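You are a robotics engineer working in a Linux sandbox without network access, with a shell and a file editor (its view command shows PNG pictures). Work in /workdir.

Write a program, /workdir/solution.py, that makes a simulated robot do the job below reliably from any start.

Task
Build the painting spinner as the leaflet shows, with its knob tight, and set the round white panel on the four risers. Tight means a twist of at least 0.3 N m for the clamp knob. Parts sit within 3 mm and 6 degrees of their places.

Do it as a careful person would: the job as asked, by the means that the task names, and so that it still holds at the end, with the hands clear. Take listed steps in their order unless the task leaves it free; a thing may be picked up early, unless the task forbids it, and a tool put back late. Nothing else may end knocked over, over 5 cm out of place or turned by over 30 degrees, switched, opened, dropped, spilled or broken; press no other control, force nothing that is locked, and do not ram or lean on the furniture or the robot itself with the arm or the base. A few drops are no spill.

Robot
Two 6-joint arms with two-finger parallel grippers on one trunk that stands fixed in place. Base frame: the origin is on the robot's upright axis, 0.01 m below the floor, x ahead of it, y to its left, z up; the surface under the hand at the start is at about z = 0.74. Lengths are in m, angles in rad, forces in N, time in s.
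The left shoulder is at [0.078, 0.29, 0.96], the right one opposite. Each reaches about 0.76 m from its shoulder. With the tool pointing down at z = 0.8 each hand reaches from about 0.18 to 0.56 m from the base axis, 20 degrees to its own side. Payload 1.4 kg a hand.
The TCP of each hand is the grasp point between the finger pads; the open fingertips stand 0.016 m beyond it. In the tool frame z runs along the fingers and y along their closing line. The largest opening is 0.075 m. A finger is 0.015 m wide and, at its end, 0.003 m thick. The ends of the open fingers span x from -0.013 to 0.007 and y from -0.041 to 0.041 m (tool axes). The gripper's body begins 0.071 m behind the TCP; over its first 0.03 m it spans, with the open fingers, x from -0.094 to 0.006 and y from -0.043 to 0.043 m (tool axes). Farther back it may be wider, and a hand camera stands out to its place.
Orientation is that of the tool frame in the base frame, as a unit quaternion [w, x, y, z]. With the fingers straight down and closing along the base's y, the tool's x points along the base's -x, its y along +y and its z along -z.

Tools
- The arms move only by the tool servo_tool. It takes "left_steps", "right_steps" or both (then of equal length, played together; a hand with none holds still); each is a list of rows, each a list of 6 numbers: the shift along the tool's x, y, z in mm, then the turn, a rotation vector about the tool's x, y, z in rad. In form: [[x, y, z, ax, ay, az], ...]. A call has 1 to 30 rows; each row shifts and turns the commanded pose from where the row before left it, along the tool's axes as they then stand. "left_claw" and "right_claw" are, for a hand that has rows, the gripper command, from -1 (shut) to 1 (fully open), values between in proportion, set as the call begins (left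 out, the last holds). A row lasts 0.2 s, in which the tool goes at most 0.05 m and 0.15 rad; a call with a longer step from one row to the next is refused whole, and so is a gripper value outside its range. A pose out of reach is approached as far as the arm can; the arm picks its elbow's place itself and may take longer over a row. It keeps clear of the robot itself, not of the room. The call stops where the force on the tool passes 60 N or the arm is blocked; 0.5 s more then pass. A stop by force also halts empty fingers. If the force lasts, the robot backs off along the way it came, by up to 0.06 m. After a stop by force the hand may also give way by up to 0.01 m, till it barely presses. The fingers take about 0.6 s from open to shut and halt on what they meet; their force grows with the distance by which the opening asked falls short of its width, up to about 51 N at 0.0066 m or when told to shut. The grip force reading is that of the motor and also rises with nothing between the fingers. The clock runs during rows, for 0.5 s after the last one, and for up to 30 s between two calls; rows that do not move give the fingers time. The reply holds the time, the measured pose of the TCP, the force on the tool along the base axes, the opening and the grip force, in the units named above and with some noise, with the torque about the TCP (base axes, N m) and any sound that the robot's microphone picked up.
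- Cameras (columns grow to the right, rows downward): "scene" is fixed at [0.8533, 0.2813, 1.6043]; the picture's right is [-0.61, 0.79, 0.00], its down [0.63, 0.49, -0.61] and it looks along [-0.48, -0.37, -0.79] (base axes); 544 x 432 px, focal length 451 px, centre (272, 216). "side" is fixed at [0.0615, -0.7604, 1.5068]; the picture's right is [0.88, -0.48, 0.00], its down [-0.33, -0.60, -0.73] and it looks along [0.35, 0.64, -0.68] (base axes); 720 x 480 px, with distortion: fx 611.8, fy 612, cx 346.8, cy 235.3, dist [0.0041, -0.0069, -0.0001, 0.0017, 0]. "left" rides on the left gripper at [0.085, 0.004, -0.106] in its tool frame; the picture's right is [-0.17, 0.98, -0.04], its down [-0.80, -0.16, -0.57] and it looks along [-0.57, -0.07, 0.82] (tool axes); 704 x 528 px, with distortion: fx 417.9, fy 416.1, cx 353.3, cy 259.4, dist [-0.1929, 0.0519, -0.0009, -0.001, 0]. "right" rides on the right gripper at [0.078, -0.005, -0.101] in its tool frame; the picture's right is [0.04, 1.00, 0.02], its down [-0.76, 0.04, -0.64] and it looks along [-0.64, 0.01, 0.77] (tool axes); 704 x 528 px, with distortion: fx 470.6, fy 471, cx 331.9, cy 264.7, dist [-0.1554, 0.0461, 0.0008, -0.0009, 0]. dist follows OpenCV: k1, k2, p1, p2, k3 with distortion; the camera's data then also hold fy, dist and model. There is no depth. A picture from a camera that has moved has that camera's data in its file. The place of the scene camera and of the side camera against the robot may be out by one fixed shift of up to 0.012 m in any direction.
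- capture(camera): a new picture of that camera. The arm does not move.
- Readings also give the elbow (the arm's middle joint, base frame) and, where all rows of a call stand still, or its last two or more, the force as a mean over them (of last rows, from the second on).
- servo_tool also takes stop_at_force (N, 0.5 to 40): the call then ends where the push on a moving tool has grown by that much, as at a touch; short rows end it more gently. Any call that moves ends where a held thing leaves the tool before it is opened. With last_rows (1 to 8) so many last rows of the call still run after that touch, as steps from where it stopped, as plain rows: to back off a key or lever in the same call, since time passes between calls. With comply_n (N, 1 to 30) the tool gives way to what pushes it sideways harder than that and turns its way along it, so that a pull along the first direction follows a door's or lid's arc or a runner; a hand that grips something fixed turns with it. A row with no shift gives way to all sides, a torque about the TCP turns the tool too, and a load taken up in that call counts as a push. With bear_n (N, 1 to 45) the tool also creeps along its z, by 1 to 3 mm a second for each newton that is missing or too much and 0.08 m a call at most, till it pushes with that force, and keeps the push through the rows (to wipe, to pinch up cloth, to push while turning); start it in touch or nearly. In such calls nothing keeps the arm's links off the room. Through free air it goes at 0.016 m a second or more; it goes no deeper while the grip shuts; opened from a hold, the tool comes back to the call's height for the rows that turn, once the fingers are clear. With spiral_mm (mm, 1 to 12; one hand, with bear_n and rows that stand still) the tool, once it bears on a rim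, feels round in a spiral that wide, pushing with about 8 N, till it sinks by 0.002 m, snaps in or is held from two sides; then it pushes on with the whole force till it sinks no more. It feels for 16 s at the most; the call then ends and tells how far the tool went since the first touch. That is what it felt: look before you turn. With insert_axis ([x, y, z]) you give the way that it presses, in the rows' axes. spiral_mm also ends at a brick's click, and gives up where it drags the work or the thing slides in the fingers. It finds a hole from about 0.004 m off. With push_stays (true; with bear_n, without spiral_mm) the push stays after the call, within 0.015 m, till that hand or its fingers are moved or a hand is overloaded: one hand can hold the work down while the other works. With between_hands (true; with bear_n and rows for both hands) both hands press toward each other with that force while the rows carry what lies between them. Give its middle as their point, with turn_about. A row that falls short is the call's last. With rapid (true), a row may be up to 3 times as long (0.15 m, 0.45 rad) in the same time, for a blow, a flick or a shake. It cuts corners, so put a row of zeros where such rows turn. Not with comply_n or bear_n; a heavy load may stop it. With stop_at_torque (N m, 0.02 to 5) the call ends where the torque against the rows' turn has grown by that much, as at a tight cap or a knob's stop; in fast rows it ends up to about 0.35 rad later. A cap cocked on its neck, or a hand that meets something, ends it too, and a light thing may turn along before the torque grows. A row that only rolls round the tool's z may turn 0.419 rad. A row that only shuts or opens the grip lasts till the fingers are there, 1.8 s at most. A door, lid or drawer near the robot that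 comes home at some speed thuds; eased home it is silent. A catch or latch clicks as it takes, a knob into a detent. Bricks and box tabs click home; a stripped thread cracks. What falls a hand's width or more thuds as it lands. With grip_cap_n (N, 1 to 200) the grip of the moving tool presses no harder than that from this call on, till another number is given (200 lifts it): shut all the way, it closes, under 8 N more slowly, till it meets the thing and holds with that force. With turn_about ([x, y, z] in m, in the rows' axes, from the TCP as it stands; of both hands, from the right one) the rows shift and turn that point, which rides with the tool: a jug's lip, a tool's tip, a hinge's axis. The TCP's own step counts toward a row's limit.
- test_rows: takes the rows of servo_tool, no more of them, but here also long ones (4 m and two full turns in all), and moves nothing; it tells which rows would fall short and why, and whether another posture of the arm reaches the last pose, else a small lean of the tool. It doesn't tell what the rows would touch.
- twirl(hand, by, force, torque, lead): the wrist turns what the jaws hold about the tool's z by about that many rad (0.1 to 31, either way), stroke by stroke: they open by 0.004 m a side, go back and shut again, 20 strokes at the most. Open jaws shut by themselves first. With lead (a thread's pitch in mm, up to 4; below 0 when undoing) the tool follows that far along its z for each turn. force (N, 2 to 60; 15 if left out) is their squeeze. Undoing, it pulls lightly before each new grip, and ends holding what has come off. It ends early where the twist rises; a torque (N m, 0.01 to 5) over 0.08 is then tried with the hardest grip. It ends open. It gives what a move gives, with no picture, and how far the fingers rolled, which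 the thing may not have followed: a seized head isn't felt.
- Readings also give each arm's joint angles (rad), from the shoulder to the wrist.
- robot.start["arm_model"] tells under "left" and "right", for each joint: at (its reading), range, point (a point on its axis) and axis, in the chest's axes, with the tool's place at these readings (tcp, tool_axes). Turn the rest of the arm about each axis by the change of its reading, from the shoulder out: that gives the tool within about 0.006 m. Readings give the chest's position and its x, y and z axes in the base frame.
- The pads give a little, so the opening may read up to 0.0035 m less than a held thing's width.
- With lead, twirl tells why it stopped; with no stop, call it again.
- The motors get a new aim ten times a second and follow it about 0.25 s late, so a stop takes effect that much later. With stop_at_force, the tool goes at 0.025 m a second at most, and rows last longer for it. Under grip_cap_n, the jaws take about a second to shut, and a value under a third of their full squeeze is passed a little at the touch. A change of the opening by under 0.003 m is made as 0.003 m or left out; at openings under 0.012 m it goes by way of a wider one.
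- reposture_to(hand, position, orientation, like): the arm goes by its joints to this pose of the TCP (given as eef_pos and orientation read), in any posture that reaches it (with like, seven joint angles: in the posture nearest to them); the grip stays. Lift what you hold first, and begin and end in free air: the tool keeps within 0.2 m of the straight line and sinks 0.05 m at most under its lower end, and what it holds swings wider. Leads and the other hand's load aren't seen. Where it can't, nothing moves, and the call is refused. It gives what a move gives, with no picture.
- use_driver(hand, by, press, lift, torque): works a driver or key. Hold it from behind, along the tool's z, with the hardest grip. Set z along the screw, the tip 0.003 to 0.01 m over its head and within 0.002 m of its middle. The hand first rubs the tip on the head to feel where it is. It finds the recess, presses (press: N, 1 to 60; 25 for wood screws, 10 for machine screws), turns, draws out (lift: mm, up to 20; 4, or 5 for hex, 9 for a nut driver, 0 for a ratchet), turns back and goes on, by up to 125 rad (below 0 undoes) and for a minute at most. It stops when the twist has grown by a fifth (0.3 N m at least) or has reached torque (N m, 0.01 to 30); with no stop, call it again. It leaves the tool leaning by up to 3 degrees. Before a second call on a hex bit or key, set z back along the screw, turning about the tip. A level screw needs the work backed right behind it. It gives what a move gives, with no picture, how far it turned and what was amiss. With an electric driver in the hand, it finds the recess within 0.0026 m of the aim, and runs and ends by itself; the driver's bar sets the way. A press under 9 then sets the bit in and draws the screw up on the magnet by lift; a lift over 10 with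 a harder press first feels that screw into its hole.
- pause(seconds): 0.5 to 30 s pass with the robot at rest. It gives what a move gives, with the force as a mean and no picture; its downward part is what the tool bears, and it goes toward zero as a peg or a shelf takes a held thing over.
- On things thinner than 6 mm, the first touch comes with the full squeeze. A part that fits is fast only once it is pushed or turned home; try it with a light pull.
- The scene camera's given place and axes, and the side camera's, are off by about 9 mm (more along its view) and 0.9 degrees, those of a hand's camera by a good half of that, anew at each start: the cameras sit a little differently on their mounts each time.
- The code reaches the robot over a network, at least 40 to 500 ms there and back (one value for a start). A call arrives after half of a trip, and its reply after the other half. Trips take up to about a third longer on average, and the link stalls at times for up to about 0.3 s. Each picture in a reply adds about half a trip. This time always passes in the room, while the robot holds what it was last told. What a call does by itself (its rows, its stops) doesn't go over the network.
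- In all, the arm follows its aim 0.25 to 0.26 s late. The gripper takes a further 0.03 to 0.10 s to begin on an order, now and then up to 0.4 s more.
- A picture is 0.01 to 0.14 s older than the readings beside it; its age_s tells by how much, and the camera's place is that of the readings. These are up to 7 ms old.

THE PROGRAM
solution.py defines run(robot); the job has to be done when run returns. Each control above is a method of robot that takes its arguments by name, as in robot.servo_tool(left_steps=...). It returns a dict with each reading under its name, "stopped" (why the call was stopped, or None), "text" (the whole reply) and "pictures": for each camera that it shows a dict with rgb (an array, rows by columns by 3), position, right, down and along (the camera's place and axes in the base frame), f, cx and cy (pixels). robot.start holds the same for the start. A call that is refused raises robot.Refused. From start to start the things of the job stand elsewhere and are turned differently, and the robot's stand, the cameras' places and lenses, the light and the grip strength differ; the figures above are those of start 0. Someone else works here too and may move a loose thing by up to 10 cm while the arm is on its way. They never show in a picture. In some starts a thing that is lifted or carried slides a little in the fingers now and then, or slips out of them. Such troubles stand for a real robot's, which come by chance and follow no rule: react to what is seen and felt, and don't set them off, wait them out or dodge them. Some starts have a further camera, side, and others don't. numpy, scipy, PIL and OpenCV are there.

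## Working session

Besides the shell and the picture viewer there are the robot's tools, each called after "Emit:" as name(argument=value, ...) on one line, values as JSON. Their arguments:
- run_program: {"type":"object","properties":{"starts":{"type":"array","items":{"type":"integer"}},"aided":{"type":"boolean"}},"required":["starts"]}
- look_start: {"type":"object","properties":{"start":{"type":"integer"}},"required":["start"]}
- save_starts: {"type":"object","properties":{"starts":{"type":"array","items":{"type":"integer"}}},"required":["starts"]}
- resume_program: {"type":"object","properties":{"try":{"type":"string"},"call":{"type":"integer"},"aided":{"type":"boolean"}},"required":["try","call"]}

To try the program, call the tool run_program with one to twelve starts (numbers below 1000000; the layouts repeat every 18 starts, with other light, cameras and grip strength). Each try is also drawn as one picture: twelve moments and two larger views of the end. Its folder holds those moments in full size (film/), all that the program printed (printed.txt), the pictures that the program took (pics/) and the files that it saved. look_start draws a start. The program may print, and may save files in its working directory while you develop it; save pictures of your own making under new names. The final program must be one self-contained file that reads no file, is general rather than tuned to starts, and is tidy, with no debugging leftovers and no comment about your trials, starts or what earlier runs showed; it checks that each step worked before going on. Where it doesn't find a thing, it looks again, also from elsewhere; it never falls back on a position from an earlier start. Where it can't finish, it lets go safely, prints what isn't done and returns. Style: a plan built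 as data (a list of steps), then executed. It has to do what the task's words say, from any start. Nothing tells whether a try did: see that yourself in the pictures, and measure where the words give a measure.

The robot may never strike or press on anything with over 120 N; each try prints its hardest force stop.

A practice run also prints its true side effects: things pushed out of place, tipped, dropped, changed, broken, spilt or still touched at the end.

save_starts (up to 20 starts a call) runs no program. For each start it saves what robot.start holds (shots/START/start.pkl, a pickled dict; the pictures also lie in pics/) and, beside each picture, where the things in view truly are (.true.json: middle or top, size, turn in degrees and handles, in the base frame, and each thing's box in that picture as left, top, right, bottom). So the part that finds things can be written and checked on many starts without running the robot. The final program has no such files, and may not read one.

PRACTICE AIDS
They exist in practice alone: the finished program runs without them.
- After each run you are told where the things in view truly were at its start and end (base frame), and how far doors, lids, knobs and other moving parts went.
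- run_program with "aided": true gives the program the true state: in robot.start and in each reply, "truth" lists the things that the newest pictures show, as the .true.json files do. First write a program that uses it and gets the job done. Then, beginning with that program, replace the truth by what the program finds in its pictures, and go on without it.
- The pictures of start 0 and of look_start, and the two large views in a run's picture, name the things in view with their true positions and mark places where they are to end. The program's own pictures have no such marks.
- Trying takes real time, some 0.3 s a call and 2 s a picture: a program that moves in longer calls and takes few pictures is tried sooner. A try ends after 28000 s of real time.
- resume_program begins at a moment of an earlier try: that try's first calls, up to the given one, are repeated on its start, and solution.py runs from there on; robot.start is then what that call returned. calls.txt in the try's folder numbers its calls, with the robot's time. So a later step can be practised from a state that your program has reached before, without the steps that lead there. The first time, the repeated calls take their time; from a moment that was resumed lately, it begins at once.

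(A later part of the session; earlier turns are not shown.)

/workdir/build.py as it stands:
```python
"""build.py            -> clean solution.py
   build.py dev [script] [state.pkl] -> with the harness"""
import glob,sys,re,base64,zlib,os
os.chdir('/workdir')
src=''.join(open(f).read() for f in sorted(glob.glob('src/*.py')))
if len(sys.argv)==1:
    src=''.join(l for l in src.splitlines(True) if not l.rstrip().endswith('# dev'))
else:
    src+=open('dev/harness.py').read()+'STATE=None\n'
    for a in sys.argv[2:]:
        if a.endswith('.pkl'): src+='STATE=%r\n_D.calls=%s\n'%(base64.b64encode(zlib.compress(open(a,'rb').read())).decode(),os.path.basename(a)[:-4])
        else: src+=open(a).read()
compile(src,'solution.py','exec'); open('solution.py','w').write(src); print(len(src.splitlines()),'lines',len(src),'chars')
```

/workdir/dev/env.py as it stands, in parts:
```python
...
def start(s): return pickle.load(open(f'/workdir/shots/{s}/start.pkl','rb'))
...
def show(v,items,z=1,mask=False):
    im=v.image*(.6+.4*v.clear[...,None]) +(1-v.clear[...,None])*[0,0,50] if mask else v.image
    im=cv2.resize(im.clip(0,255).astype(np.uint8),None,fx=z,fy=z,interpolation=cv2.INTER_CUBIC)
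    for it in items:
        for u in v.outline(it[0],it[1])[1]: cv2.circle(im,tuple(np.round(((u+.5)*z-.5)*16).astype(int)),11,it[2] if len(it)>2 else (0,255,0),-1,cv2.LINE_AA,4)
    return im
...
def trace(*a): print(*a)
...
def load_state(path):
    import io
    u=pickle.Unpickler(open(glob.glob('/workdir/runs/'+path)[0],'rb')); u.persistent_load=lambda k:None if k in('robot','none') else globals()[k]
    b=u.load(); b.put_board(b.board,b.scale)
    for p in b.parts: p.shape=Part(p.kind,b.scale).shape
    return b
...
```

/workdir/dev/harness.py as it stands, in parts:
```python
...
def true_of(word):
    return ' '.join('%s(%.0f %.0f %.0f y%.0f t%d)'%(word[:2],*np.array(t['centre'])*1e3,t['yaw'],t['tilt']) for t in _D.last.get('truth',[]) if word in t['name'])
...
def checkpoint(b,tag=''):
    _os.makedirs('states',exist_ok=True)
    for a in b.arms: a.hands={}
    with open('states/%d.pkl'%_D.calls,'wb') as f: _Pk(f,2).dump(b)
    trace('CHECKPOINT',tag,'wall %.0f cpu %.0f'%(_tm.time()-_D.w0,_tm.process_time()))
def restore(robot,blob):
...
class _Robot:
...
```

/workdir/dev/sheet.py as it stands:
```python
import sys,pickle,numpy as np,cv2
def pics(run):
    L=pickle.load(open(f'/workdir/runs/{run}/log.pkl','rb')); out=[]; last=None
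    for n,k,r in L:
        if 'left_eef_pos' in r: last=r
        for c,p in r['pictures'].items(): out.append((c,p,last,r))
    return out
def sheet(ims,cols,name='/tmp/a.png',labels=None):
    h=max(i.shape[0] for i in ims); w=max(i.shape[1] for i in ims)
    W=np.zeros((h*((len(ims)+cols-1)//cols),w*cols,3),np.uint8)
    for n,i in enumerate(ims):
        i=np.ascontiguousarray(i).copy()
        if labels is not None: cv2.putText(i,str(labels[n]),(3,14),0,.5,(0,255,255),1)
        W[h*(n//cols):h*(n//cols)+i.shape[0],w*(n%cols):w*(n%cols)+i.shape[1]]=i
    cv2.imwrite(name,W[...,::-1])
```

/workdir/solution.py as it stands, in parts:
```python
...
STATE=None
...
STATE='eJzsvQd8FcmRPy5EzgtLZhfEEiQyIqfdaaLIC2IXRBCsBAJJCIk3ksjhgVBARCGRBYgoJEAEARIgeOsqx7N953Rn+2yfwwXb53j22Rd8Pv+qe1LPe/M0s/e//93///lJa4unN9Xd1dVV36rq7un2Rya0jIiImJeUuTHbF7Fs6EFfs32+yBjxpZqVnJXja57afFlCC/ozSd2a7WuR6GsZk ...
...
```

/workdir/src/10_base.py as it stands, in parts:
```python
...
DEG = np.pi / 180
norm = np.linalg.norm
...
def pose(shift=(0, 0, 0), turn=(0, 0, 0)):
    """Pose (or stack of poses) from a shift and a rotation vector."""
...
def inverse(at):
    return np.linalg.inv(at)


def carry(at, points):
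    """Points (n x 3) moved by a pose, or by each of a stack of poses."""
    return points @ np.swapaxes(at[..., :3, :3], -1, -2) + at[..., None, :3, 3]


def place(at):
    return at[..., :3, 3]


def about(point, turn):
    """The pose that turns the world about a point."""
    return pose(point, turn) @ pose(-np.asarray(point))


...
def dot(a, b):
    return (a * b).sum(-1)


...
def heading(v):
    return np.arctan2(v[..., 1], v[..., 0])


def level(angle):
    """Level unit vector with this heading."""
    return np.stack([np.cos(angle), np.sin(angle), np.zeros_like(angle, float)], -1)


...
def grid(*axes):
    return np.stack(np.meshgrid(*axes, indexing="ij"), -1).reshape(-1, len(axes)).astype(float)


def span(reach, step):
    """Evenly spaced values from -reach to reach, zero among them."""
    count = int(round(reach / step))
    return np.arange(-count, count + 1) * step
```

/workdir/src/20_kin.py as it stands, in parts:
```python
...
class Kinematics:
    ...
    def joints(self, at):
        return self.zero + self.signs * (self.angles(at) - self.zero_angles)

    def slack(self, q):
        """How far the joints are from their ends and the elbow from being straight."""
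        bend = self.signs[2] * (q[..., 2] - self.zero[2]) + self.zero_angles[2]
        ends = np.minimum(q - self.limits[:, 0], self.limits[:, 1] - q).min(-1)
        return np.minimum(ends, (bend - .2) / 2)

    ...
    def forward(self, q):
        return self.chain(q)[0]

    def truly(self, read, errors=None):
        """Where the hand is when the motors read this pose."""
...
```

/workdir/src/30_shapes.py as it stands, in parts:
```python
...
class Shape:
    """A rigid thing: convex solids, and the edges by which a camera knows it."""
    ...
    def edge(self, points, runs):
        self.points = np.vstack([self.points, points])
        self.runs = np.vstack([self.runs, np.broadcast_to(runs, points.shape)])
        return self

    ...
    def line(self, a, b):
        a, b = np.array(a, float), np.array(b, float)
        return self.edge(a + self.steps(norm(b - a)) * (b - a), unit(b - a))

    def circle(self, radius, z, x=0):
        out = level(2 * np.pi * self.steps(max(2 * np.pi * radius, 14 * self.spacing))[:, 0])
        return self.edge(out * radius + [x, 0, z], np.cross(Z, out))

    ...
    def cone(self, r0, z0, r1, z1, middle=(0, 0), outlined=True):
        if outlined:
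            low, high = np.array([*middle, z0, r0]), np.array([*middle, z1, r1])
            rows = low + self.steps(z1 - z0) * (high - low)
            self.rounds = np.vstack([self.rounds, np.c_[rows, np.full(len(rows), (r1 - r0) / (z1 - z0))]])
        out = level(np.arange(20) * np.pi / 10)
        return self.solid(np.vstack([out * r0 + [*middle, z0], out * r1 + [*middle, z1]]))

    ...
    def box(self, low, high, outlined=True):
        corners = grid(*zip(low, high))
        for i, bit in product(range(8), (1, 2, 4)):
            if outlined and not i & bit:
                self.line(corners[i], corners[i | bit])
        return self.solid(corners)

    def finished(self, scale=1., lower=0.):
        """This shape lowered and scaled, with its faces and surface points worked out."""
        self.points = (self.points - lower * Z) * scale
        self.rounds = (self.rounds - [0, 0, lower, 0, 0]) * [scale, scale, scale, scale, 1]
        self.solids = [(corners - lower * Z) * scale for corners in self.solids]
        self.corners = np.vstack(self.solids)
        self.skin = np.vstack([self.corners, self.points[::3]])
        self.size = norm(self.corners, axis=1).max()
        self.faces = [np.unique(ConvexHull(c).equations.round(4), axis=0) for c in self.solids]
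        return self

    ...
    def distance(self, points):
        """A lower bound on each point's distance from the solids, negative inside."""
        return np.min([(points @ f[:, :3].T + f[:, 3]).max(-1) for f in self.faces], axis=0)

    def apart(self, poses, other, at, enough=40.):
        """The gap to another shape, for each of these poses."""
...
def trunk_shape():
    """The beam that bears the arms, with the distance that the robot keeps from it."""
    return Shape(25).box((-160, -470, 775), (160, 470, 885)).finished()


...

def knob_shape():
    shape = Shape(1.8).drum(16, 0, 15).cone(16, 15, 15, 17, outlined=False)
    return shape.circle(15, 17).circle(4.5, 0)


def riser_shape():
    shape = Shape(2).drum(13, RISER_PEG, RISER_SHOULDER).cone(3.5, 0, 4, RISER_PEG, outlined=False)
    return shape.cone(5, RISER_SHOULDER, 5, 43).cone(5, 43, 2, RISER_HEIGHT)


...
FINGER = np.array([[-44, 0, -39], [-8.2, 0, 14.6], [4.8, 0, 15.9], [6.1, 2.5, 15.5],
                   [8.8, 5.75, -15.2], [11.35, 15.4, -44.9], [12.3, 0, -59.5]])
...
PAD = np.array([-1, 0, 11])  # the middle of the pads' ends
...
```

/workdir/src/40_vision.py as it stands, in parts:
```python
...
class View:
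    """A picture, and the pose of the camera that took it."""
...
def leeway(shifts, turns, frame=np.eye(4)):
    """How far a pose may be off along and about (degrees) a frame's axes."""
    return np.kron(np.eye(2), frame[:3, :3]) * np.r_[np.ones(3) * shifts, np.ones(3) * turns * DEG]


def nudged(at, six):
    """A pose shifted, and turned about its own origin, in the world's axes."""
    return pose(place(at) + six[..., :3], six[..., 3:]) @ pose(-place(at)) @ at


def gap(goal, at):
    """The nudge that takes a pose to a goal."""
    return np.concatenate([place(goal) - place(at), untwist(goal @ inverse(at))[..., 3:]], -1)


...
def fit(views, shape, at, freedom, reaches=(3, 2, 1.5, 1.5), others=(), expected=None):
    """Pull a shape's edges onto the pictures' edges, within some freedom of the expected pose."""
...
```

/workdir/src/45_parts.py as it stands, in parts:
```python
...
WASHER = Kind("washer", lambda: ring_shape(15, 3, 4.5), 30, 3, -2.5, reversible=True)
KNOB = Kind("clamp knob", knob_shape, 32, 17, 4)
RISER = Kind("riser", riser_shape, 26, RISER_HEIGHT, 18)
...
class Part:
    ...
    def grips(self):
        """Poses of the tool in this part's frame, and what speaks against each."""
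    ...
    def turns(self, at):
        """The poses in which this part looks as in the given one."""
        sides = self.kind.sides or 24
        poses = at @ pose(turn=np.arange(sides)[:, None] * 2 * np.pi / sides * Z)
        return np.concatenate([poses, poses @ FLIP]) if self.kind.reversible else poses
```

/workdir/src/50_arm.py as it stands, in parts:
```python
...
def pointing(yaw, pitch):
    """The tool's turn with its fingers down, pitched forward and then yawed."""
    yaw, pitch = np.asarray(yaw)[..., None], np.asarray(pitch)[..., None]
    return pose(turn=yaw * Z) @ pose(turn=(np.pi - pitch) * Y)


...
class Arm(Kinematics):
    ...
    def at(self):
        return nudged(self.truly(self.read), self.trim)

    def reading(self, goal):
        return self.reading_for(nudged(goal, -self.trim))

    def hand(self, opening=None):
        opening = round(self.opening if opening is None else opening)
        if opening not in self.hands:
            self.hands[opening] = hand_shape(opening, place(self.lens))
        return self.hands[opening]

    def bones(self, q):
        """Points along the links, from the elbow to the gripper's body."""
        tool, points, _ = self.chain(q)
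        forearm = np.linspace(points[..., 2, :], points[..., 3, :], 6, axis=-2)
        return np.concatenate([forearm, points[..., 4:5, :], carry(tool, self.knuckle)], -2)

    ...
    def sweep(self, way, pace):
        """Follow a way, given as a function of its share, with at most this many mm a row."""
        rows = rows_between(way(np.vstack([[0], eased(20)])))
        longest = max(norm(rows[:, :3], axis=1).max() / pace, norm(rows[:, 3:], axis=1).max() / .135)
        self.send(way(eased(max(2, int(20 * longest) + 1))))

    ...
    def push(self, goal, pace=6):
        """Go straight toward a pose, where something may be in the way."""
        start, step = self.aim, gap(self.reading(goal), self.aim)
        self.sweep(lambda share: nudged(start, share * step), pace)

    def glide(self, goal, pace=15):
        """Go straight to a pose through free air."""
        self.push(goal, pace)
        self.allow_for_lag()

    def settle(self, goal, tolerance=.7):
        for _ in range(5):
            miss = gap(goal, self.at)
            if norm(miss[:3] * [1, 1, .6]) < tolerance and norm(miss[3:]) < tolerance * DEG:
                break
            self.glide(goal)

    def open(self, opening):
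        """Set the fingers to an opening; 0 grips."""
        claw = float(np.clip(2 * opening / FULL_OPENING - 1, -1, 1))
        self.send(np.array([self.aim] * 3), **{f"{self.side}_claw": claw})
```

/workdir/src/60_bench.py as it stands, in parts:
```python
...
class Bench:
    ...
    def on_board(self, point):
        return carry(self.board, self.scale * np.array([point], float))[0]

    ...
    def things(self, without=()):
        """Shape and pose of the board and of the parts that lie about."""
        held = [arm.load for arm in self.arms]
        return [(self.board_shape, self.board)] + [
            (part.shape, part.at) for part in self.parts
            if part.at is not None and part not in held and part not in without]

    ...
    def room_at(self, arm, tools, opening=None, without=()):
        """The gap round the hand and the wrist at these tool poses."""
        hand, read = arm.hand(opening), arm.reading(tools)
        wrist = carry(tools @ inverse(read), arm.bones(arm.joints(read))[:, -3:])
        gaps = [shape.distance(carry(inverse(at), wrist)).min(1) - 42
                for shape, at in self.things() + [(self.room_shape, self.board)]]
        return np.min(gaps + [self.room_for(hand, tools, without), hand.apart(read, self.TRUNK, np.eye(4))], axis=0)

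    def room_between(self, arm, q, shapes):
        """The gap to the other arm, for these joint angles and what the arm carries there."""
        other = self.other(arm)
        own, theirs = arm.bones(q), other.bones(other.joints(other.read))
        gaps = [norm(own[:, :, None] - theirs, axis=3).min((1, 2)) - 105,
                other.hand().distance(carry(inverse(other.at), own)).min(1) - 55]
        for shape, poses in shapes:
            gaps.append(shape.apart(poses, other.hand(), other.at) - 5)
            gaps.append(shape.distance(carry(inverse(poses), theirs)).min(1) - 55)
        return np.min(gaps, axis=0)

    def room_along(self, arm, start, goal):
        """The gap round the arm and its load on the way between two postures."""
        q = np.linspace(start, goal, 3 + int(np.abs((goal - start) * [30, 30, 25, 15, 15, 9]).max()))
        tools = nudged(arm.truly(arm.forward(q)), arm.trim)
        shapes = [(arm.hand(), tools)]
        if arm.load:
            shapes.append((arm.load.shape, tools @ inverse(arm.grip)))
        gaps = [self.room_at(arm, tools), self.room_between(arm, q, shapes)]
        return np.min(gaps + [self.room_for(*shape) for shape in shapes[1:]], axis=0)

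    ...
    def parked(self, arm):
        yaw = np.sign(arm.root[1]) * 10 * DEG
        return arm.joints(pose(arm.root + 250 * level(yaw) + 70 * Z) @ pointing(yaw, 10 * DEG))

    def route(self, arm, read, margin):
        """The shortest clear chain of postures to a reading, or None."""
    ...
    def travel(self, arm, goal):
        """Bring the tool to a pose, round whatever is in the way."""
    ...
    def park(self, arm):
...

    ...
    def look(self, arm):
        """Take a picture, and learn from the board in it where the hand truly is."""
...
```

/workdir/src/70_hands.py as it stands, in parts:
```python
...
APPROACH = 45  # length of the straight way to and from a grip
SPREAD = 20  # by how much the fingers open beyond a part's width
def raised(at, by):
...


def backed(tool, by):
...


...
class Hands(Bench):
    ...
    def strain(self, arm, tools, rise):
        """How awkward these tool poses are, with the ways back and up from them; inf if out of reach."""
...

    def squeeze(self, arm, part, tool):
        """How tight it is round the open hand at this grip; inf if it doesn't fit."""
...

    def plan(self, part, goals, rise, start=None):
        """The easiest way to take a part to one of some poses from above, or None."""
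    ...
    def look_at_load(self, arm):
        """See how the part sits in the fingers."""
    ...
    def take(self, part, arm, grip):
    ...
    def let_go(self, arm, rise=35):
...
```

```bash
cd /workdir; python - <<'E'
s=open('src/30_shapes.py').read()
a=s.index('def knob_shape'); b=s.index('def riser_shape')
s=s[:a]+'''def knob_shape():
    shape = Shape(1.8).cone(15.5, 0, 15.5, 11.3).cone(15.5, 11.3, 15, 14).cone(15, 14, 5, 16.8, outlined=False)
    return shape.circle(15.5, 0).circle(15, 14).circle(4.5, 0)


'''+s[b:]
s=s.replace('4)\n','4)\n')
open('src/30_shapes.py','w').write(s)
s=open('src/45_parts.py').read()
s=s.replace('knob_shape, 32, 17, 4)','knob_shape, 31, 17, 2.5)')
open('src/45_parts.py','w').write(s)
s=open('src/60_bench.py').read()
a=s.index('    def room_between'); b=s.index('    def room_along')
s=s[:a]+'''    def room_between(self, arm, q, shapes, other_at=None):
        """The gap to the other arm, for these joint angles and what the arm carries there."""
        other = self.other(arm)
        other_at = other.at if other_at is None else other_at
        own, theirs = arm.bones(q), other.bones(other.joints(other.reading(other_at)))
        gaps = [norm(own[:, :, None] - theirs, axis=3).min((1, 2)) - 105,
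                other.hand().distance(carry(inverse(other_at), own)).min(1) - 55]
        for shape, poses in shapes:
            gaps.append(shape.apart(poses, other.hand(), other_at, 50.) - 10)
            gaps.append(shape.distance(carry(inverse(poses), theirs)).min(1) - 55)
        return np.min(gaps, axis=0)

'''+s[b:]
open('src/60_bench.py','w').write(s)
E
cat > dev/x3.py <<'E'
def longest(ok):
    best=(0,0); i=0
    for j,o in enumerate(list(ok)+[False]):
        if not o:
            if j-i>best[1]-best[0]: best=(i,j)
            i=j+1
    return best
def plan_knob(b):
    a,l=b.arms; p=b.parts[7]; cross=heading(b.parts[4].at[:3,0]); mid=b.on_board((0,0,105))
    angs=span(150,10)[::-1]*DEG; rad=heading(mid-a.root); opts=[]
    for pitch in np.arange(0,45,8)*DEG:
        g=pointing(0.,pitch)@pose(-PAD); g=raised(g,3-p.height/2-carry(g,FINGER[1:3])[:,2].min())
        T=pose(place(p.at),(rad+angs)[:,None]*Z)@g; q=a.joints(a.reading(T)); opts.append((pitch,g,T,q,(a.slack(q)>.1)&(b.room_at(a,raised(T,3),40,[p])>2)))
    c=grid(cross+np.arange(4)*np.pi/2,span(90,15)*DEG,np.arange(30,75,10)*DEG)
    cw=level(c[:,0]-np.pi/2); tips=mid+128*b.scale*level(c[:,0])+27*cw
    L=pose(tips)@pointing(heading(tips-l.root)+c[:,1],c[:,2])@pose(-PAD)
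    cost=b.strain(l,L,40); ok=np.isfinite(cost)&(dot(L[:,:3,2],cw)<.2); L=L[ok]
    L=L[b.room_at(l,L,0)>5]; far=norm((carry(L,l.hand(0).corners[32:])-mid)[...,:2],axis=2).min(1); best=None
    for tool in L[np.argsort(-far)[:6]]:
        for pitch,g,T,q,ok in opts:
            i,j=longest(ok&(b.room_between(a,q,[(a.hand(40),T)],tool)>20)); m=min(j-i,22)-pitch/DEG/5
            if best is None or m>best[0]: best=(m,tool,g,rad+angs[i],rad+angs[j-1],pitch)
    trace('knob plan',best[0],best[3]/DEG,best[4]/DEG,best[5]/DEG,best[1],np.sort(far)[-6:]); return best[1:5]
def run(robot):
    robot=_Robot(robot); b=restore(robot,STATE); a,l=b.arms; p=b.parts[7]; p.width=29.3
    b.let_go(a,50); p.at=pose(b.on_board((0,0,129.5)))
    for i in(3,4,5): b.parts[i].at=nudged(b.parts[i].at,np.r_[0,0,0,0,0,-13*DEG])
    l.open(0); tool,g,hi,lo=plan_knob(b)
    T=lambda ang,z:pose([*place(p.at)[:2],z],ang*Z)@g
    z=p.at[2,3]; b.travel(a,T(hi,z+30)); b.travel(l,raised(tool,40)); l.glide(tool); b.look(a)
    def st(tag): trace(tag,'lag',gap(a.aim,a.read)*[1,1,1,57,57,57],'F',a.force,a.moment,'L',l.force,a.opening,true_of('knob'),true_of('hub'))
    for n in range(10):
        a.glide(T(hi,z)); a.settle(T(hi,z),1); a.open(0); st('shut'); A=np.linspace(hi,lo,5)
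        for u,v in zip(A,A[1:]):
            a.sweep(lambda s:a.reading(T(u+s*(v-u),z-1)),20); st('turn')
            if abs(a.moment[2])>.25:
                b.u=v; b.z=z; b.g=g; checkpoint(b,'tight')
                for i in range(8): a.push(T(v-(i+1)*3*DEG,z-1)); st('more')
                return
        a.open(p.width+12); a.sweep(lambda s:a.reading(T(lo+s*(hi-lo),z)),20); z-=.6
E
cd dev; python - <<'E'
from env import *
exec(open('x3.py').read())
b=load_state('010*/states/264.pkl'); p=b.parts[7]; b.arms[0].load=None;p.at=pose(b.on_board((0,0,129.5)))
for i in(3,4,5): b.parts[i].at=nudged(b.parts[i].at,np.r_[0,0,0,0,0,-13*DEG])
b.arms[1].opening=0; t=time.time(); plan_knob(b); print(time.time()-t)
E
cd ..;python build.py dev dev/x3.py runs/010_start0/states/264.pkl
```

```text
knob plan 20.4 128.9251701949558 -91.07482980504419 8.0 [[ -0.23   0.73   0.64 390.48]
 [  0.25   0.68  -0.69 -52.7 ]
 [ -0.94   0.    -0.34 857.36]
 [  0.     0.     0.     1.  ]] [139.5  143.35 149.28 153.56 160.77 164.32]
0.769993782043457
1227 lines 181100 chars
```

Emit:
resume_program(try="010_start0", call=264, aided=true)

```text
start 0: the program ran to its end; ended at 604 s after 84 calls; force stops 0; side effects: spinner knob is still touched; spinner arm1 is still touched; picture: runs/011_start0/film.png
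truly, at the start (base frame, m): spacer collar middle [0.31, 0.21, 0.762], turned -139.0 degrees; ball bearing middle [0.575, 0.118, 0.761], turned -116.0 degrees; drip shield middle [0.402, 0.273, 0.745], turned -113.0 degrees; spinner hub middle [0.524, 0.235, 0.784], turned -151.0 degrees; wide washer middle [0.403, 0.102, 0.77], turned -97.0 degrees; spinner arm middle [0.454, -0.03, 0.762], turned -170.0 degrees; spinner arm middle [0.44, 0.025, 0.762], turned -170.0 degrees; panel riser middle [0.363, -0.305, 0.783], turned -17.0 degrees; panel riser middle [0.415, -0.3, 0.783], turned 21.0 degrees; panel riser middle [0.467, -0.295, 0.783], turned 154.0 degrees; panel riser middle [0.519, -0.291, 0.783], turned -67.0 degrees; round painting panel middle [0.501, -0.424, 0.813], turned -15.0 degrees; clamp knob middle [0.263, 0.065, 0.756], turned 131.0 degrees; spinner foot middle [0.464, -0.158, 0.796], turned -85.0 degrees; spinner work board middle [0.455, -0.159, 0.773], turned -85.0 degrees
truly, at the end (base frame, m): spacer collar middle [0.464, -0.158, 0.785], turned 86.0 degrees; drip shield middle [0.464, -0.158, 0.809], turned -98.0 degrees; spinner hub middle [0.463, -0.158, 0.843], turned 128.0 degrees; wide washer middle [0.464, -0.158, 0.864], turned -101.0 degrees; spinner arm middle [0.464, -0.158, 0.856], turned 129.0 degrees; spinner arm middle [0.464, -0.158, 0.856], turned -142.0 degrees; panel riser middle [0.363, -0.305, 0.783], turned -17.0 degrees; panel riser middle [0.415, -0.3, 0.783], turned 21.0 degrees; panel riser middle [0.467, -0.295, 0.783], turned 154.0 degrees; panel riser middle [0.519, -0.291, 0.783], turned -67.0 degrees; round painting panel middle [0.501, -0.424, 0.813], turned -15.0 degrees; clamp knob middle [0.463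, -0.158, 0.873], turned 24.0 degrees; spinner foot middle [0.464, -0.158, 0.796], turned -85.0 degrees; spinner work board middle [0.455, -0.159, 0.773], turned -85.0 degrees; spinner leaflet middle [0.761, -0.13, 0.872], turned -91.0 degrees
```

```bash
cd /workdir; cat runs/011_start0/trace.txt | grep -v " view " | sed 's/  */ /g' | cut -c1-200
```

```text
264 t0 restored [ 0. 0.7 -0.5 -0. 0. -0. ]
264 t0 restored [ 0.1 0. 0. 0. 0. -0. ]
267 t398 knob plan 20.40 128.93 -91.07 8.00 [[ -0.23 0.73 0.64 390.48] [ 0.25 0.68 -0.69 -52.7 ] [ -0.94 0. -0.34 857.36] [ 0. 0. 0. 1. ]] [139.5 143.35 149.28 153.56 160.77 164.32]
275 t419 shut lag [-0.05 -0.72 0.22 0.09 -0.06 -0.05] F [-2.4 -0.7 0.3] [0. 0. 0.02] L [-0.1 -0.2 2.1] 29.00 kn(464 -158 878 y25 t0) hu(464 -158 843 y143 t0)
276 t422 turn lag [ 0.2 0.21 -1.08 0.02 0.04 -0.68] F [2.1 0.3 5.6] [0.04 0.02 0.03] L [-0.1 -0.2 2.1] 29.00 kn(464 -158 878 y-29 t0) hu(464 -158 843 y135 t0)
277 t425 turn lag [-0. 0.36 -1.49 0.09 -0.21 -0.66] F [-0.5 0.5 0.2] [-0.01 0.03 0.08] L [-0.1 -0.2 2.1] 29.00 kn(464 -158 878 y-84 t0) hu(464 -158 843 y135 t0)
278 t428 turn lag [-0.17 -0.11 -0.73 -0.07 -0.13 -0.49] F [1.7 0.2 5.4] [-0.02 -0.02 0.02] L [-0.1 -0.2 2.1] 29.00 kn(464 -158 877 y-139 t0) hu(464 -158 843 y135 t0)
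279 t431 turn lag [ 0.13 -0.45 -0.31 -0.28 0.01 -0.75] F [ 0.7 -1.3 5.7] [-0.04 0. 0.05] L [-0.1 -0.2 2.1] 29.00 kn(464 -158 877 y166 t0) hu(464 -158 843 y135 t0)
284 t445 shut lag [-0.14 0.46 -0.35 -0.03 -0.12 -0.12] F [-0.7 -0.3 -0.2] [-0.02 -0.02 -0.02] L [-0.1 -0.2 2.1] 29.00 kn(464 -158 877 y166 t0) hu(464 -158 843 y135 t0)
285 t449 turn lag [-0.3 0.21 -0.78 -0.07 -0.03 -0.6 ] F [ 0.1 -0.1 0.5] [-0.04 0.02 0.06] L [-0.1 -0.2 2.1] 29.00 kn(464 -158 877 y112 t0) hu(464 -158 843 y135 t0)
286 t452 turn lag [ 0.39 0.37 -0.29 -0.28 -0.03 -0.92] F [-0.1 -1.1 2.7] [-0.05 -0.02 0.04] L [-0.1 -0.2 2.1] 29.00 kn(464 -158 877 y57 t0) hu(464 -158 843 y135 t0)
287 t455 turn lag [ 0.13 0.09 -0.33 -0.24 0.01 -1.01] F [2.8 0.9 3.8] [-0.03 -0.04 0.02] L [-0.1 -0.2 2.1] 29.00 kn(464 -158 877 y2 t0) hu(464 -158 843 y135 t0)
288 t458 turn lag [ 0.53 0.36 -0.11 -0.36 -0.07 -0.74] F [-1. -0.5 -0.3] [-0.03 -0.02 0.03] L [-0.1 -0.2 2.1] 29.00 kn(464 -158 877 y-53 t0) hu(464 -158 843 y134 t0)
295 t474 shut lag [-0.83 -0.18 -0.65 -0.04 0.04 -0.22] F [-1.3 -0.1 -0.3] [-0.02 0. -0.01] L [-0.1 -0.2 2.1] 29.40 kn(464 -158 877 y-53 t0) hu(464 -158 843 y135 t0)
296 t477 turn lag [-0.6 0.22 -0.78 0.06 -0.2 -0.86] F [-2. -0.7 -0.3] [-0.03 -0.01 0.04] L [-0.1 -0.2 2.1] 29.40 kn(464 -157 876 y-107 t0) hu(464 -158 843 y135 t0)
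297 t480 turn lag [-0.51 0.77 -0.89 0. -0.33 -0.91] F [2.1 0.5 2.3] [ 0.02 -0.02 0.03] L [-0.1 -0.2 2.1] 29.40 kn(465 -158 876 y-162 t0) hu(465 -158 843 y135 t0)
298 t484 turn lag [ 0.12 -0.11 -0.73 -0.03 -0.06 -0.99] F [1.1 0.5 1.2] [-0.02 0.01 0.02] L [-0.1 -0.2 2.1] 29.40 kn(465 -158 876 y143 t0) hu(464 -158 843 y135 t0)
299 t487 turn lag [-0.77 0.16 -0.61 -0.2 -0.25 -0.89] F [1.1 0.8 0.4] [ 0. -0.04 0. ] L [-0.1 -0.2 2.1] 29.00 kn(465 -158 876 y88 t0) hu(465 -158 843 y135 t0)
305 t502 shut lag [-0.2 0.33 -0.38 -0.01 -0.02 -0.04] F [-0.3 -0.1 0.2] [-0.02 -0.02 -0.04] L [-0.1 -0.2 2.1] 29.00 kn(464 -158 876 y88 t0) hu(464 -158 843 y135 t0)
306 t505 turn lag [ 0.09 0.72 -0.98 0.02 0.05 -0.75] F [-1.6 -1.1 -0.1] [-0.03 0.01 0.03] L [-0.1 -0.2 2.1] 29.00 kn(464 -158 876 y34 t0) hu(464 -158 843 y134 t0)
307 t508 turn lag [ 0.29 0.68 -0.88 0.06 -0.09 -0.44] F [-2.2 -1.2 0.3] [ 0.01 -0.01 0.04] L [-0.1 -0.2 2.1] 29.00 kn(464 -158 876 y-21 t0) hu(464 -158 843 y134 t0)
308 t511 turn lag [ 0.02 0.4 -1.03 -0.04 -0.04 -0.63] F [1.9 0.1 1.1] [0.06 0. 0.08] L [-0.1 -0.2 2.1] 29.00 kn(464 -158 875 y-76 t0) hu(464 -158 843 y135 t0)
309 t514 turn lag [-0.08 0.07 -1.01 0.05 0.02 -0.6 ] F [-1.2 -0.1 0.7] [ 0. -0.03 0.02] L [-0.1 -0.2 2.1] 29.00 kn(464 -158 875 y-131 t0) hu(464 -158 843 y134 t0)
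314 t529 shut lag [-0.69 0.32 -0.26 -0.02 0.07 -0.11] F [-0.5 -0.4 0.4] [0.01 0.01 0.03] L [-0.1 -0.2 2.1] 28.70 kn(464 -158 875 y-131 t0) hu(464 -158 843 y135 t0)
315 t532 turn lag [ 0.59 1.62 -1.48 -0.37 0.19 -1. ] F [-1.5 0.8 0.4] [-0.01 0.02 0.01] L [-0.1 -0.2 2.1] 28.70 kn(463 -158 875 y176 t1) hu(464 -158 843 y134 t1)
316 t536 turn lag [ 0.78 0.48 -1.68 -0.15 -0.13 -0.91] F [-1.5 -1.8 0.6] [0.01 0. 0.07] L [-0.1 -0.2 2.1] 28.70 kn(464 -158 875 y120 t0) hu(464 -158 843 y134 t0)
317 t539 turn lag [ 0.42 0.8 -1.33 -0.47 0.1 -0.66] F [-3. 0.1 -0.1] [-0.02 -0.04 0.05] L [-0.1 -0.2 2.1] 28.70 kn(464 -158 875 y65 t0) hu(464 -158 843 y134 t0)
318 t542 turn lag [ 0.02 0.57 -1.11 -0.36 0.06 -1.08] F [-2. -0.1 -0.1] [ 0.05 -0.02 0.06] L [-0.1 -0.2 2.1] 28.70 kn(464 -158 874 y11 t0) hu(464 -158 843 y134 t0)
325 t558 shut lag [-0.23 0.39 0.38 -0.02 0.03 -0.04] F [-0.8 -0.4 1.8] [-0.03 0.03 0.02] L [-0.1 -0.2 2.1] 29.00 kn(464 -158 874 y11 t0) hu(464 -158 843 y134 t0)
326 t561 turn lag [ 0.49 1.13 -0.58 0.02 0.05 -0.84] F [-1.2 -0.5 0.5] [ 0.01 -0.01 0.03] L [-0.1 -0.2 2.1] 29.00 kn(464 -158 874 y-44 t0) hu(464 -158 843 y134 t0)
327 t564 turn lag [ 1.08 0.98 -0.28 -0.17 -0.02 -0.78] F [1.2 1.8 6.2] [0.01 0.02 0.06] L [-0.1 -0.2 2.1] 29.00 kn(464 -158 874 y-99 t0) hu(464 -158 843 y134 t0)
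328 t568 turn lag [ 0.41 0.01 -0.53 -0.22 -0.22 -0.63] F [0.4 2. 2.2] [ 0.02 -0.05 0.02] L [-0.1 -0.2 2.1] 29.00 kn(464 -158 874 y-154 t0) hu(464 -158 843 y135 t0)
329 t571 turn lag [ 0.02 -0.33 -0.01 -0.2 -0.24 -0.73] F [-1.2 0.1 -1. ] [-0.02 -0.05 0.01] L [-0.1 -0.2 2.1] 29.00 kn(464 -158 874 y151 t0) hu(464 -158 843 y134 t0)
338 t589 shut lag [ 0.09 -0.3 0.15 -0.03 0.04 -0.19] F [ 0.8 -1. 0.7] [-0.01 0.01 -0.01] L [-0.1 -0.2 2.1] 29.00 kn(464 -158 874 y151 t0) hu(464 -158 843 y135 t0)
339 t592 turn lag [-0.02 0.23 -0.68 0.2 0.18 -0.75] F [-0.2 0.7 4.5] [0.05 0.04 0.01] L [-0.1 -0.2 2.1] 29.00 kn(464 -158 873 y97 t0) hu(464 -158 843 y134 t0)
340 t595 turn lag [ 0.28 0.99 -0.68 0.19 -0.2 -2.98] F [-2.7 -1.7 1.8] [ 0.11 -0.04 0.4 ] L [-0.1 -0.2 2.1] 29.00 kn(464 -158 873 y45 t0) hu(464 -158 843 y131 t0)
340 t595 CHECKPOINT tight wall 385 cpu 2
341 t597 more lag [ 0.57 1.18 -0.91 0.04 -0.17 -3.19] F [2.6 0. 5.6] [ 0.11 -0.01 0.51] L [-0.1 -0.2 2.1] 29.00 kn(464 -158 873 y42 t0) hu(464 -158 843 y131 t0)
342 t598 more lag [ 0.58 0.76 -0.73 0.03 -0.24 -3.61] F [-1.6 -1.4 3. ] [0.11 0.02 0.5 ] L [-0.1 -0.2 2.1] 29.00 kn(463 -158 873 y39 t0) hu(464 -158 843 y130 t0)
343 t599 more lag [ 0.68 0.85 -0.86 0.01 -0.42 -3.82] F [-2.7 -2.7 -0.7] [ 0.06 -0.14 0.62] L [-0.1 -0.2 2.1] 29.00 kn(463 -158 873 y37 t0) hu(464 -158 843 y130 t0)
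344 t600 more lag [ 0.59 1.03 -0.99 0.11 -0.36 -4.38] F [-2.3 -1.9 0.8] [0.18 0.05 0.59] L [-0.1 -0.2 2.1] 29.00 kn(463 -158 873 y34 t0) hu(464 -158 843 y130 t0)
345 t601 more lag [ 0.7 1.11 -0.82 -0.04 -0.42 -4.5 ] F [-2.4 -1.9 1.8] [0.15 0.03 0.63] L [-0.1 -0.2 2.1] 29.00 kn(463 -158 873 y31 t0) hu(464 -158 843 y129 t0)
346 t602 more lag [ 0.81 1.19 -0.85 -0.07 -0.36 -4.72] F [ 1. -2. 2.6] [0.18 0.03 0.74] L [-0.1 -0.2 2.1] 29.00 kn(463 -158 873 y29 t0) hu(464 -158 843 y129 t0)
347 t603 more lag [ 0.83 1.17 -0.79 -0.1 -0.53 -4.95] F [-0.8 -0.3 2.7] [ 0.19 -0.02 0.74] L [-0.1 -0.2 2.1] 29.00 kn(463 -158 873 y26 t0) hu(463 -158 843 y128 t0)
348 t604 more lag [ 0.85 1.24 -0.92 -0.12 -0.58 -5.53] F [ 1.1 -0.5 4.2] [0.16 0.01 0.8 ] L [-0.1 -0.2 2.1] 29.00 kn(463 -158 873 y24 t0) hu(463 -158 843 y128 t0)
```

```bash
cd /workdir/dev; python - <<'E'
from env import *
ims=[]; L=[0,1,3,5,8,9,10,11,15,16,12,25]
for s in L:
    v=View(start(s)['pictures']['scene']); it=[]
    for y,c in((-700,(255,0,0)),(-800,(0,255,0)),(-1000,(0,0,255))):
        it.append((Shape(25).box((0,0,0),(1,1,1)).line((-900,y,10),(200,y,10)).line((300,y,740),(700,y,740)).finished(),np.eye(4),c))
    ims.append(cv2.resize(show(v,it),None,fx=.7,fy=.7,interpolation=cv2.INTER_AREA))
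sheet(ims,4,labels=L)
E
```

```text
(no output)
```

View /tmp/a.png

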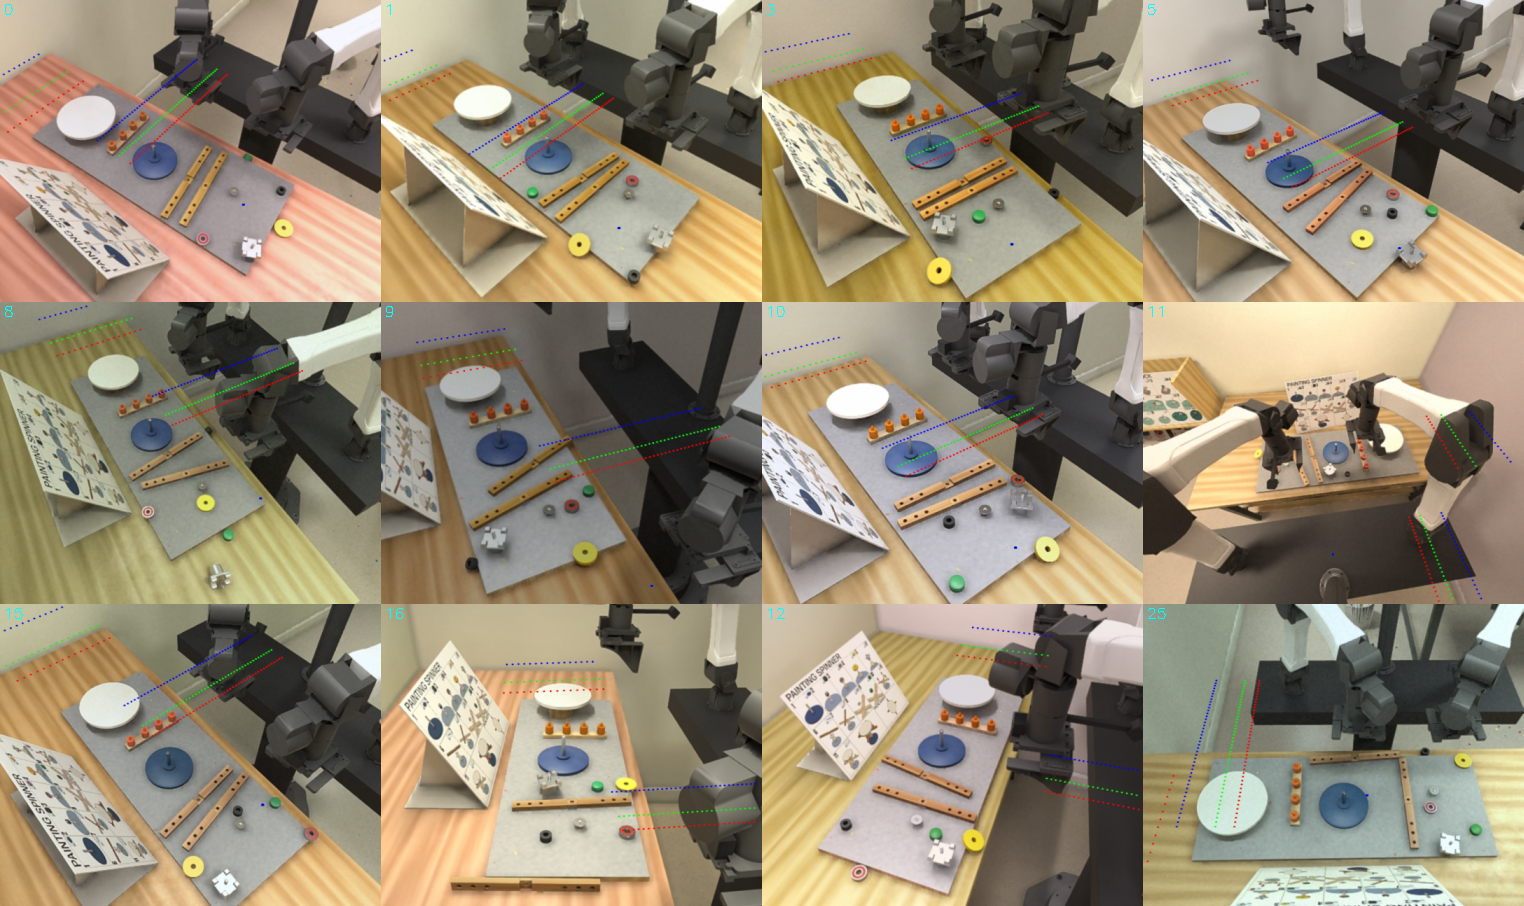

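```bash
cd /workdir; python - <<'E'
s=open('src/30_shapes.py').read()
s=s.replace('''    """The beam that bears the arms, with the distance that the robot keeps from it."""
    return Shape(25).box((-160, -470, 775), (160, 470, 885)).finished()''','''    """The beam that bears the arms, with the distance that the robot keeps from it, and the space by the wall."""
    shape = Shape(25).box((-160, -470, 775), (160, 470, 885))
    return shape.box((-300, -1000, 0), (1000, -800, 1500), outlined=False).finished()''')
s=s.replace('''    def finished(''','''    def join(self, other, at):
        """Add another shape, turned about the upright axis or flipped."""
        self.edge(carry(at, other.points), other.runs @ at[:3, :3].T)
        self.rounds = np.vstack([self.rounds, np.c_[carry(at, other.rounds[:, :3]), other.rounds[:, 3:]]])
        self.solids += [carry(at, corners) for corners in other.solids]
        return self

    def finished(''')
open('src/30_shapes.py','w').write(s)
E
cat > dev/x4.py <<'E'
def refit(b,v):
    R=pose(place(b.board)); sh=Shape()
    for p in b.parts[3:6]: sh.join(p.shape,inverse(R)@p.at)
    a=v.arm; f=fit([v],sh.finished(),R,leeway(.4,[.5,.5,4]),(10,6,4,3,2,1.5),b.things(b.parts[3:6])+([(a.load.shape,a.at@inverse(a.grip))] if a.load else []))
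    trace('rotor',f.score,f.count,gap(f.at,R)*[1,1,1,57,57,57])
    for p in b.parts[3:6]+[p for p in b.parts if p.fitted]: p.at=about(place(R),Z*gap(f.at,R)[5])@p.at
    return about(place(R),Z*gap(f.at,R)[5])
def run(robot):
    robot=_Robot(robot); b=restore(robot,STATE); a,l=b.arms; p=b.parts[7]
    a.push(about(place(p.at),-Z*10*DEG)@a.truly(a.aim)); trace(a.moment); a.open(45); a.glide(raised(a.at,60)); p.at=pose(b.on_board((0,0,124.5)))
    for i in(3,4,5): b.parts[i].at=nudged(b.parts[i].at,np.r_[0,0,0,0,0,-9*DEG])
    l.glide(raised(l.at,40)); b.park(l); trace(true_of('hub'),true_of('knob')); refit(b,b.look(a))
    for i,p in enumerate(b.parts[8:12]):
        goal=pose(carry(b.parts[4].at,b.scale*(106*level(np.array([(i+1)*np.pi/2]))+(7-11+25.5)*Z))[0])
        c=b.plan(p,p.turns(goal),30); a=c.arm; b.take(p,a,c.grip); b.travel(a,raised(c.goal@a.grip,30)); c.goal=refit(b,b.look_at_load(a))@c.goal
        a.settle(raised(c.goal@a.grip,14))
        def st(tag,h):
            e=gap(a.at@inverse(a.grip),c.goal); trace(tag,h,e[:3],'F',a.force,true_of('riser').split(') ')[i],true_of('hub'))
        st('hover',14)
        for h in(7,3,0,-3,-6): a.push(raised(c.goal@a.grip,h)); st('push',h)
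        b.let_go(a); p.at=c.goal; p.fitted=True; trace(true_of('riser')); checkpoint(b,'riser')
    p=b.parts[12]; c=b.plan(p,p.turns(pose(b.on_board((0,0,113+26+6)))),35); a=c.arm; b.take(p,a,c.grip); trace(true_of('panel')[-30:])
    b.travel(a,raised(c.goal@a.grip,35)); b.look_at_load(a); a.settle(raised(c.goal@a.grip,18)); checkpoint(b,'panel hover')
    for h in(18,10,4,0,-3):
        a.push(raised(c.goal@a.grip,h)); e=gap(a.at@inverse(a.grip),c.goal); trace('panel',h,e*[1,1,1,57,57,57],'F',a.force,true_of('round'))
    a.load=None; a.open(32); a.glide(backed(a.at,50)); trace(true_of('round'))
E
cd dev; python - <<'E'
from env import *
b=load_state('011*/states/340.pkl'); b.parts[7].at=pose(b.on_board((0,0,124.5)))
for i in(3,4,5): b.parts[i].at=nudged(b.parts[i].at,np.r_[0,0,0,0,0,-9*DEG])
for i,p in enumerate(b.parts[8:12]):
    goal=pose(carry(b.parts[4].at,b.scale*(106*level(np.array([(i+1)*np.pi/2]))+(7-11+25.5)*Z))[0]); print(place(goal)); c=b.plan(p,p.turns(goal),30); p.at=goal
p=b.parts[12]; c=b.plan(p,p.turns(pose(b.on_board((0,0,113+26+6)))),35); a=c.arm; print(p.at@c.grip,c.goal@c.grip)
b.arms[1].read=b.arms[1].forward(b.parked(b.arms[1]))
a.aim=a.read=raised(a.read,60); a.opening=75
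print(b.route(a,a.reading(backed(p.at@c.grip,45)),22)); a.opening=11; a.load=p; a.grip=c.grip; a.aim=a.read=a.reading(raised(p.at@c.grip,25)); print(b.route(a,a.reading(raised(c.goal@c.grip,35)),22))
E
```

```text
[ 400.43 -225.18  875.1 ]
plan riser ('right', np.float64(-0.19), array([-0.87,  0.5 ,  8.81,  0.81,  3.03, -0.  ]))
[ 541.97 -232.95  875.95]
plan riser ('right', np.float64(0.63), array([-3.99,  0.  ,  9.52,  0.  ,  2.86,  0.  ]))
[549.73 -91.41 875.81]
plan riser ('right', np.float64(1.65), array([ 4.67,  2.69,  9.39,  2.87,  0.77, -0.61]))
[408.2  -83.65 874.96]
plan riser None
plan panel NoneTraceback (most recent call last):
  File "<stdin>", line 6, in <module>
AttributeError: 'NoneType' object has no attribute 'arm'
```

```bash
cd /workdir/dev; cat >> env.py <<'E'
def why(b,a,p,tool,op=None):
    poses=np.concatenate([raised(tool,[3,8]),backed(raised(tool,3),[20,APPROACH])]); h=a.hand(op or min(75,p.width+SPREAD)); read=a.reading(poses)
    wrist=carry(poses@inverse(read),a.bones(a.joints(read))[:,-3:])
    for n,s,at in [('board',b.board_shape,b.board),('room',b.room_shape,b.board)]+[(q.kind.name,q.shape,q.at) for q in b.parts if q is not p and q.at is not None]:
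        g=h.apart(poses,s,at); w=s.distance(carry(inverse(at),wrist)).min(1)-42
        if min(g.min(),w.min())<8: print('  ',n,g,w)
    print('   trunk',h.apart(read,b.TRUNK,np.eye(4)))
E
python - <<'E'
from env import *
b=load_state('011*/states/340.pkl'); b.parts[7].at=pose(b.on_board((0,0,124.5))); a=b.arms[0]
for i in(3,4,5): b.parts[i].at=nudged(b.parts[i].at,np.r_[0,0,0,0,0,-9*DEG])
for i,p in enumerate(b.parts[8:12]):
    goal=pose(carry(b.parts[4].at,b.scale*(106*level(np.array([(i+1)*np.pi/2]))+(7-11+25.5)*Z))[0])
    if i==3:
        G,d=p.grips(); s=b.strain(a,p.at@G,25)+d; print(np.isfinite(s).sum(),s.min()); why(b,a,p,p.at@G[s.argmin()]); s=b.strain(a,goal@G,30)+d;print(s.min()); why(b,a,p,goal@G[s.argmin()])
    p.at=goal
p=b.parts[12]; G,d=p.grips()
for at in(p.at,pose(b.on_board((0,0,145)))):
  s=b.strain(a,at@G,25); print(np.isfinite(s).sum())
  for i in np.flatnonzero(np.isfinite(s)): print(i,heading((at@G[i])[:3,2])/DEG,s[i],b.squeeze(a,p,at@G[i])); why(b,a,p,at@G[i])
E
```

```text
142 2.3340320637863865e-12
   hub [ 4.76  6.93 21.93 34.67] [56.92 56.92 67.86 92.86]
   spinner arm [-8.51 -7.83 -7.5  -2.48] [ 57.03  62.03  77.03 102.03]
   riser [ -8.23 -13.23 -14.99  -3.02] [19.35 24.35 39.35 64.35]
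   trunk [40. 40. 40. 40.]
0.12875899559515894
   trunk [40. 40. 40. 40.]
0
0
```

```bash
cd /workdir/dev; python - <<'E'
from env import *
b=load_state('011*/states/340.pkl'); a=b.arms[0]
p=b.parts[12]; G,d=p.grips(); print(a.limits.T, a.lengths,a.shoulder)
for at in(p.at,pose(b.on_board((0,0,145)))):
  T=at@G; r=a.reading(T); q=a.joints(r)
  for i in np.argsort(-a.slack(q))[:9]: print(i,round(heading(T[i,:3,2])/DEG),q[i],a.slack(q[i]).round(2),a.slack(a.joints(backed(r[i],45))).round(2),a.bones(q[i])[-1].round())
E
```

```text
[[-2.58 -1.54  0.03 -1.54  0.03 -2.06]
 [ 3.02  2.06  3.05  1.54  3.11  2.06]] (np.float64(263.9783704611907), np.float64(252.19889102807886), np.float64(74.01508334845776)) (np.float64(19.97198047237178), np.float64(960.0999999999999))
10 35 [-0.81  1.18  1.9  -1.38  0.16  1.48] 0.12 0.02 [ 343. -599.  810.]
63 -65 [ 0.3   1.2   1.9  -1.47  3.02 -1.54] 0.07 -0.03 [ 452. -180.  807.]
61 -75 [ 0.29  1.14  1.51  0.17  3.13 -0.38] -0.03 -1.01 [ 494. -172.  814.]
8 25 [-0.81  1.16  2.09 -1.6   0.34  1.54] -0.06 -0.06 [ 315. -567.  810.]
65 -55 [ 0.29  1.18  2.09 -1.65  2.84 -1.55] -0.11 -0.11 [ 411. -194.  807.]
62 -65 [ 0.25  1.15  2.3  -1.77  2.97  1.64] -0.24 -0.01 [ 368. -220.  809.]
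6 15 [-0.78  1.16  2.26 -1.78  0.54  1.55] -0.24 -0.3 [ 293. -531.  809.]
67 -45 [ 0.26  1.17  2.26 -1.82  2.64 -1.56] -0.28 -0.34 [ 374. -216.  807.]
11 35 [-0.77  1.17  2.27 -1.82  0.21 -1.58] -0.29 -0.19 [ 290. -524.  807.]
14 70 [-0.25  0.87  2.13 -1.33  0.11  1.52] 0.07 -0.02 [ 437. -398.  888.]
67 -30 [ 0.94  0.85  2.16 -1.33  3.05 -1.48] 0.05 -0.35 [287.   8. 889.]
12 60 [-0.26  0.83  2.32 -1.51  0.28  1.56] 0.02 0.06 [ 396. -388.  888.]
69 -20 [ 0.93  0.82  2.35 -1.54  2.88 -1.53] 0.0 0.05 [262. -27. 889.]
66 -30 [ 0.9   0.75  2.56 -1.6   3.    1.69] -0.06 -0.34 [241. -73. 891.]
10 50 [-0.23  0.8   2.49 -1.67  0.48  1.57] -0.14 -0.17 [ 357. -370.  888.]
71 -10 [ 0.9   0.8   2.53 -1.7   2.67 -1.55] -0.17 -0.2 [244. -66. 888.]
64 -40 [ 0.93  0.87  1.78  1.4   3.11 -2.28] -0.22 -0.4 [259. -33. 898.]
15 70 [-0.23  0.83  2.51 -1.77  0.15 -1.52] -0.24 -0.29 [ 351. -367.  886.]
```

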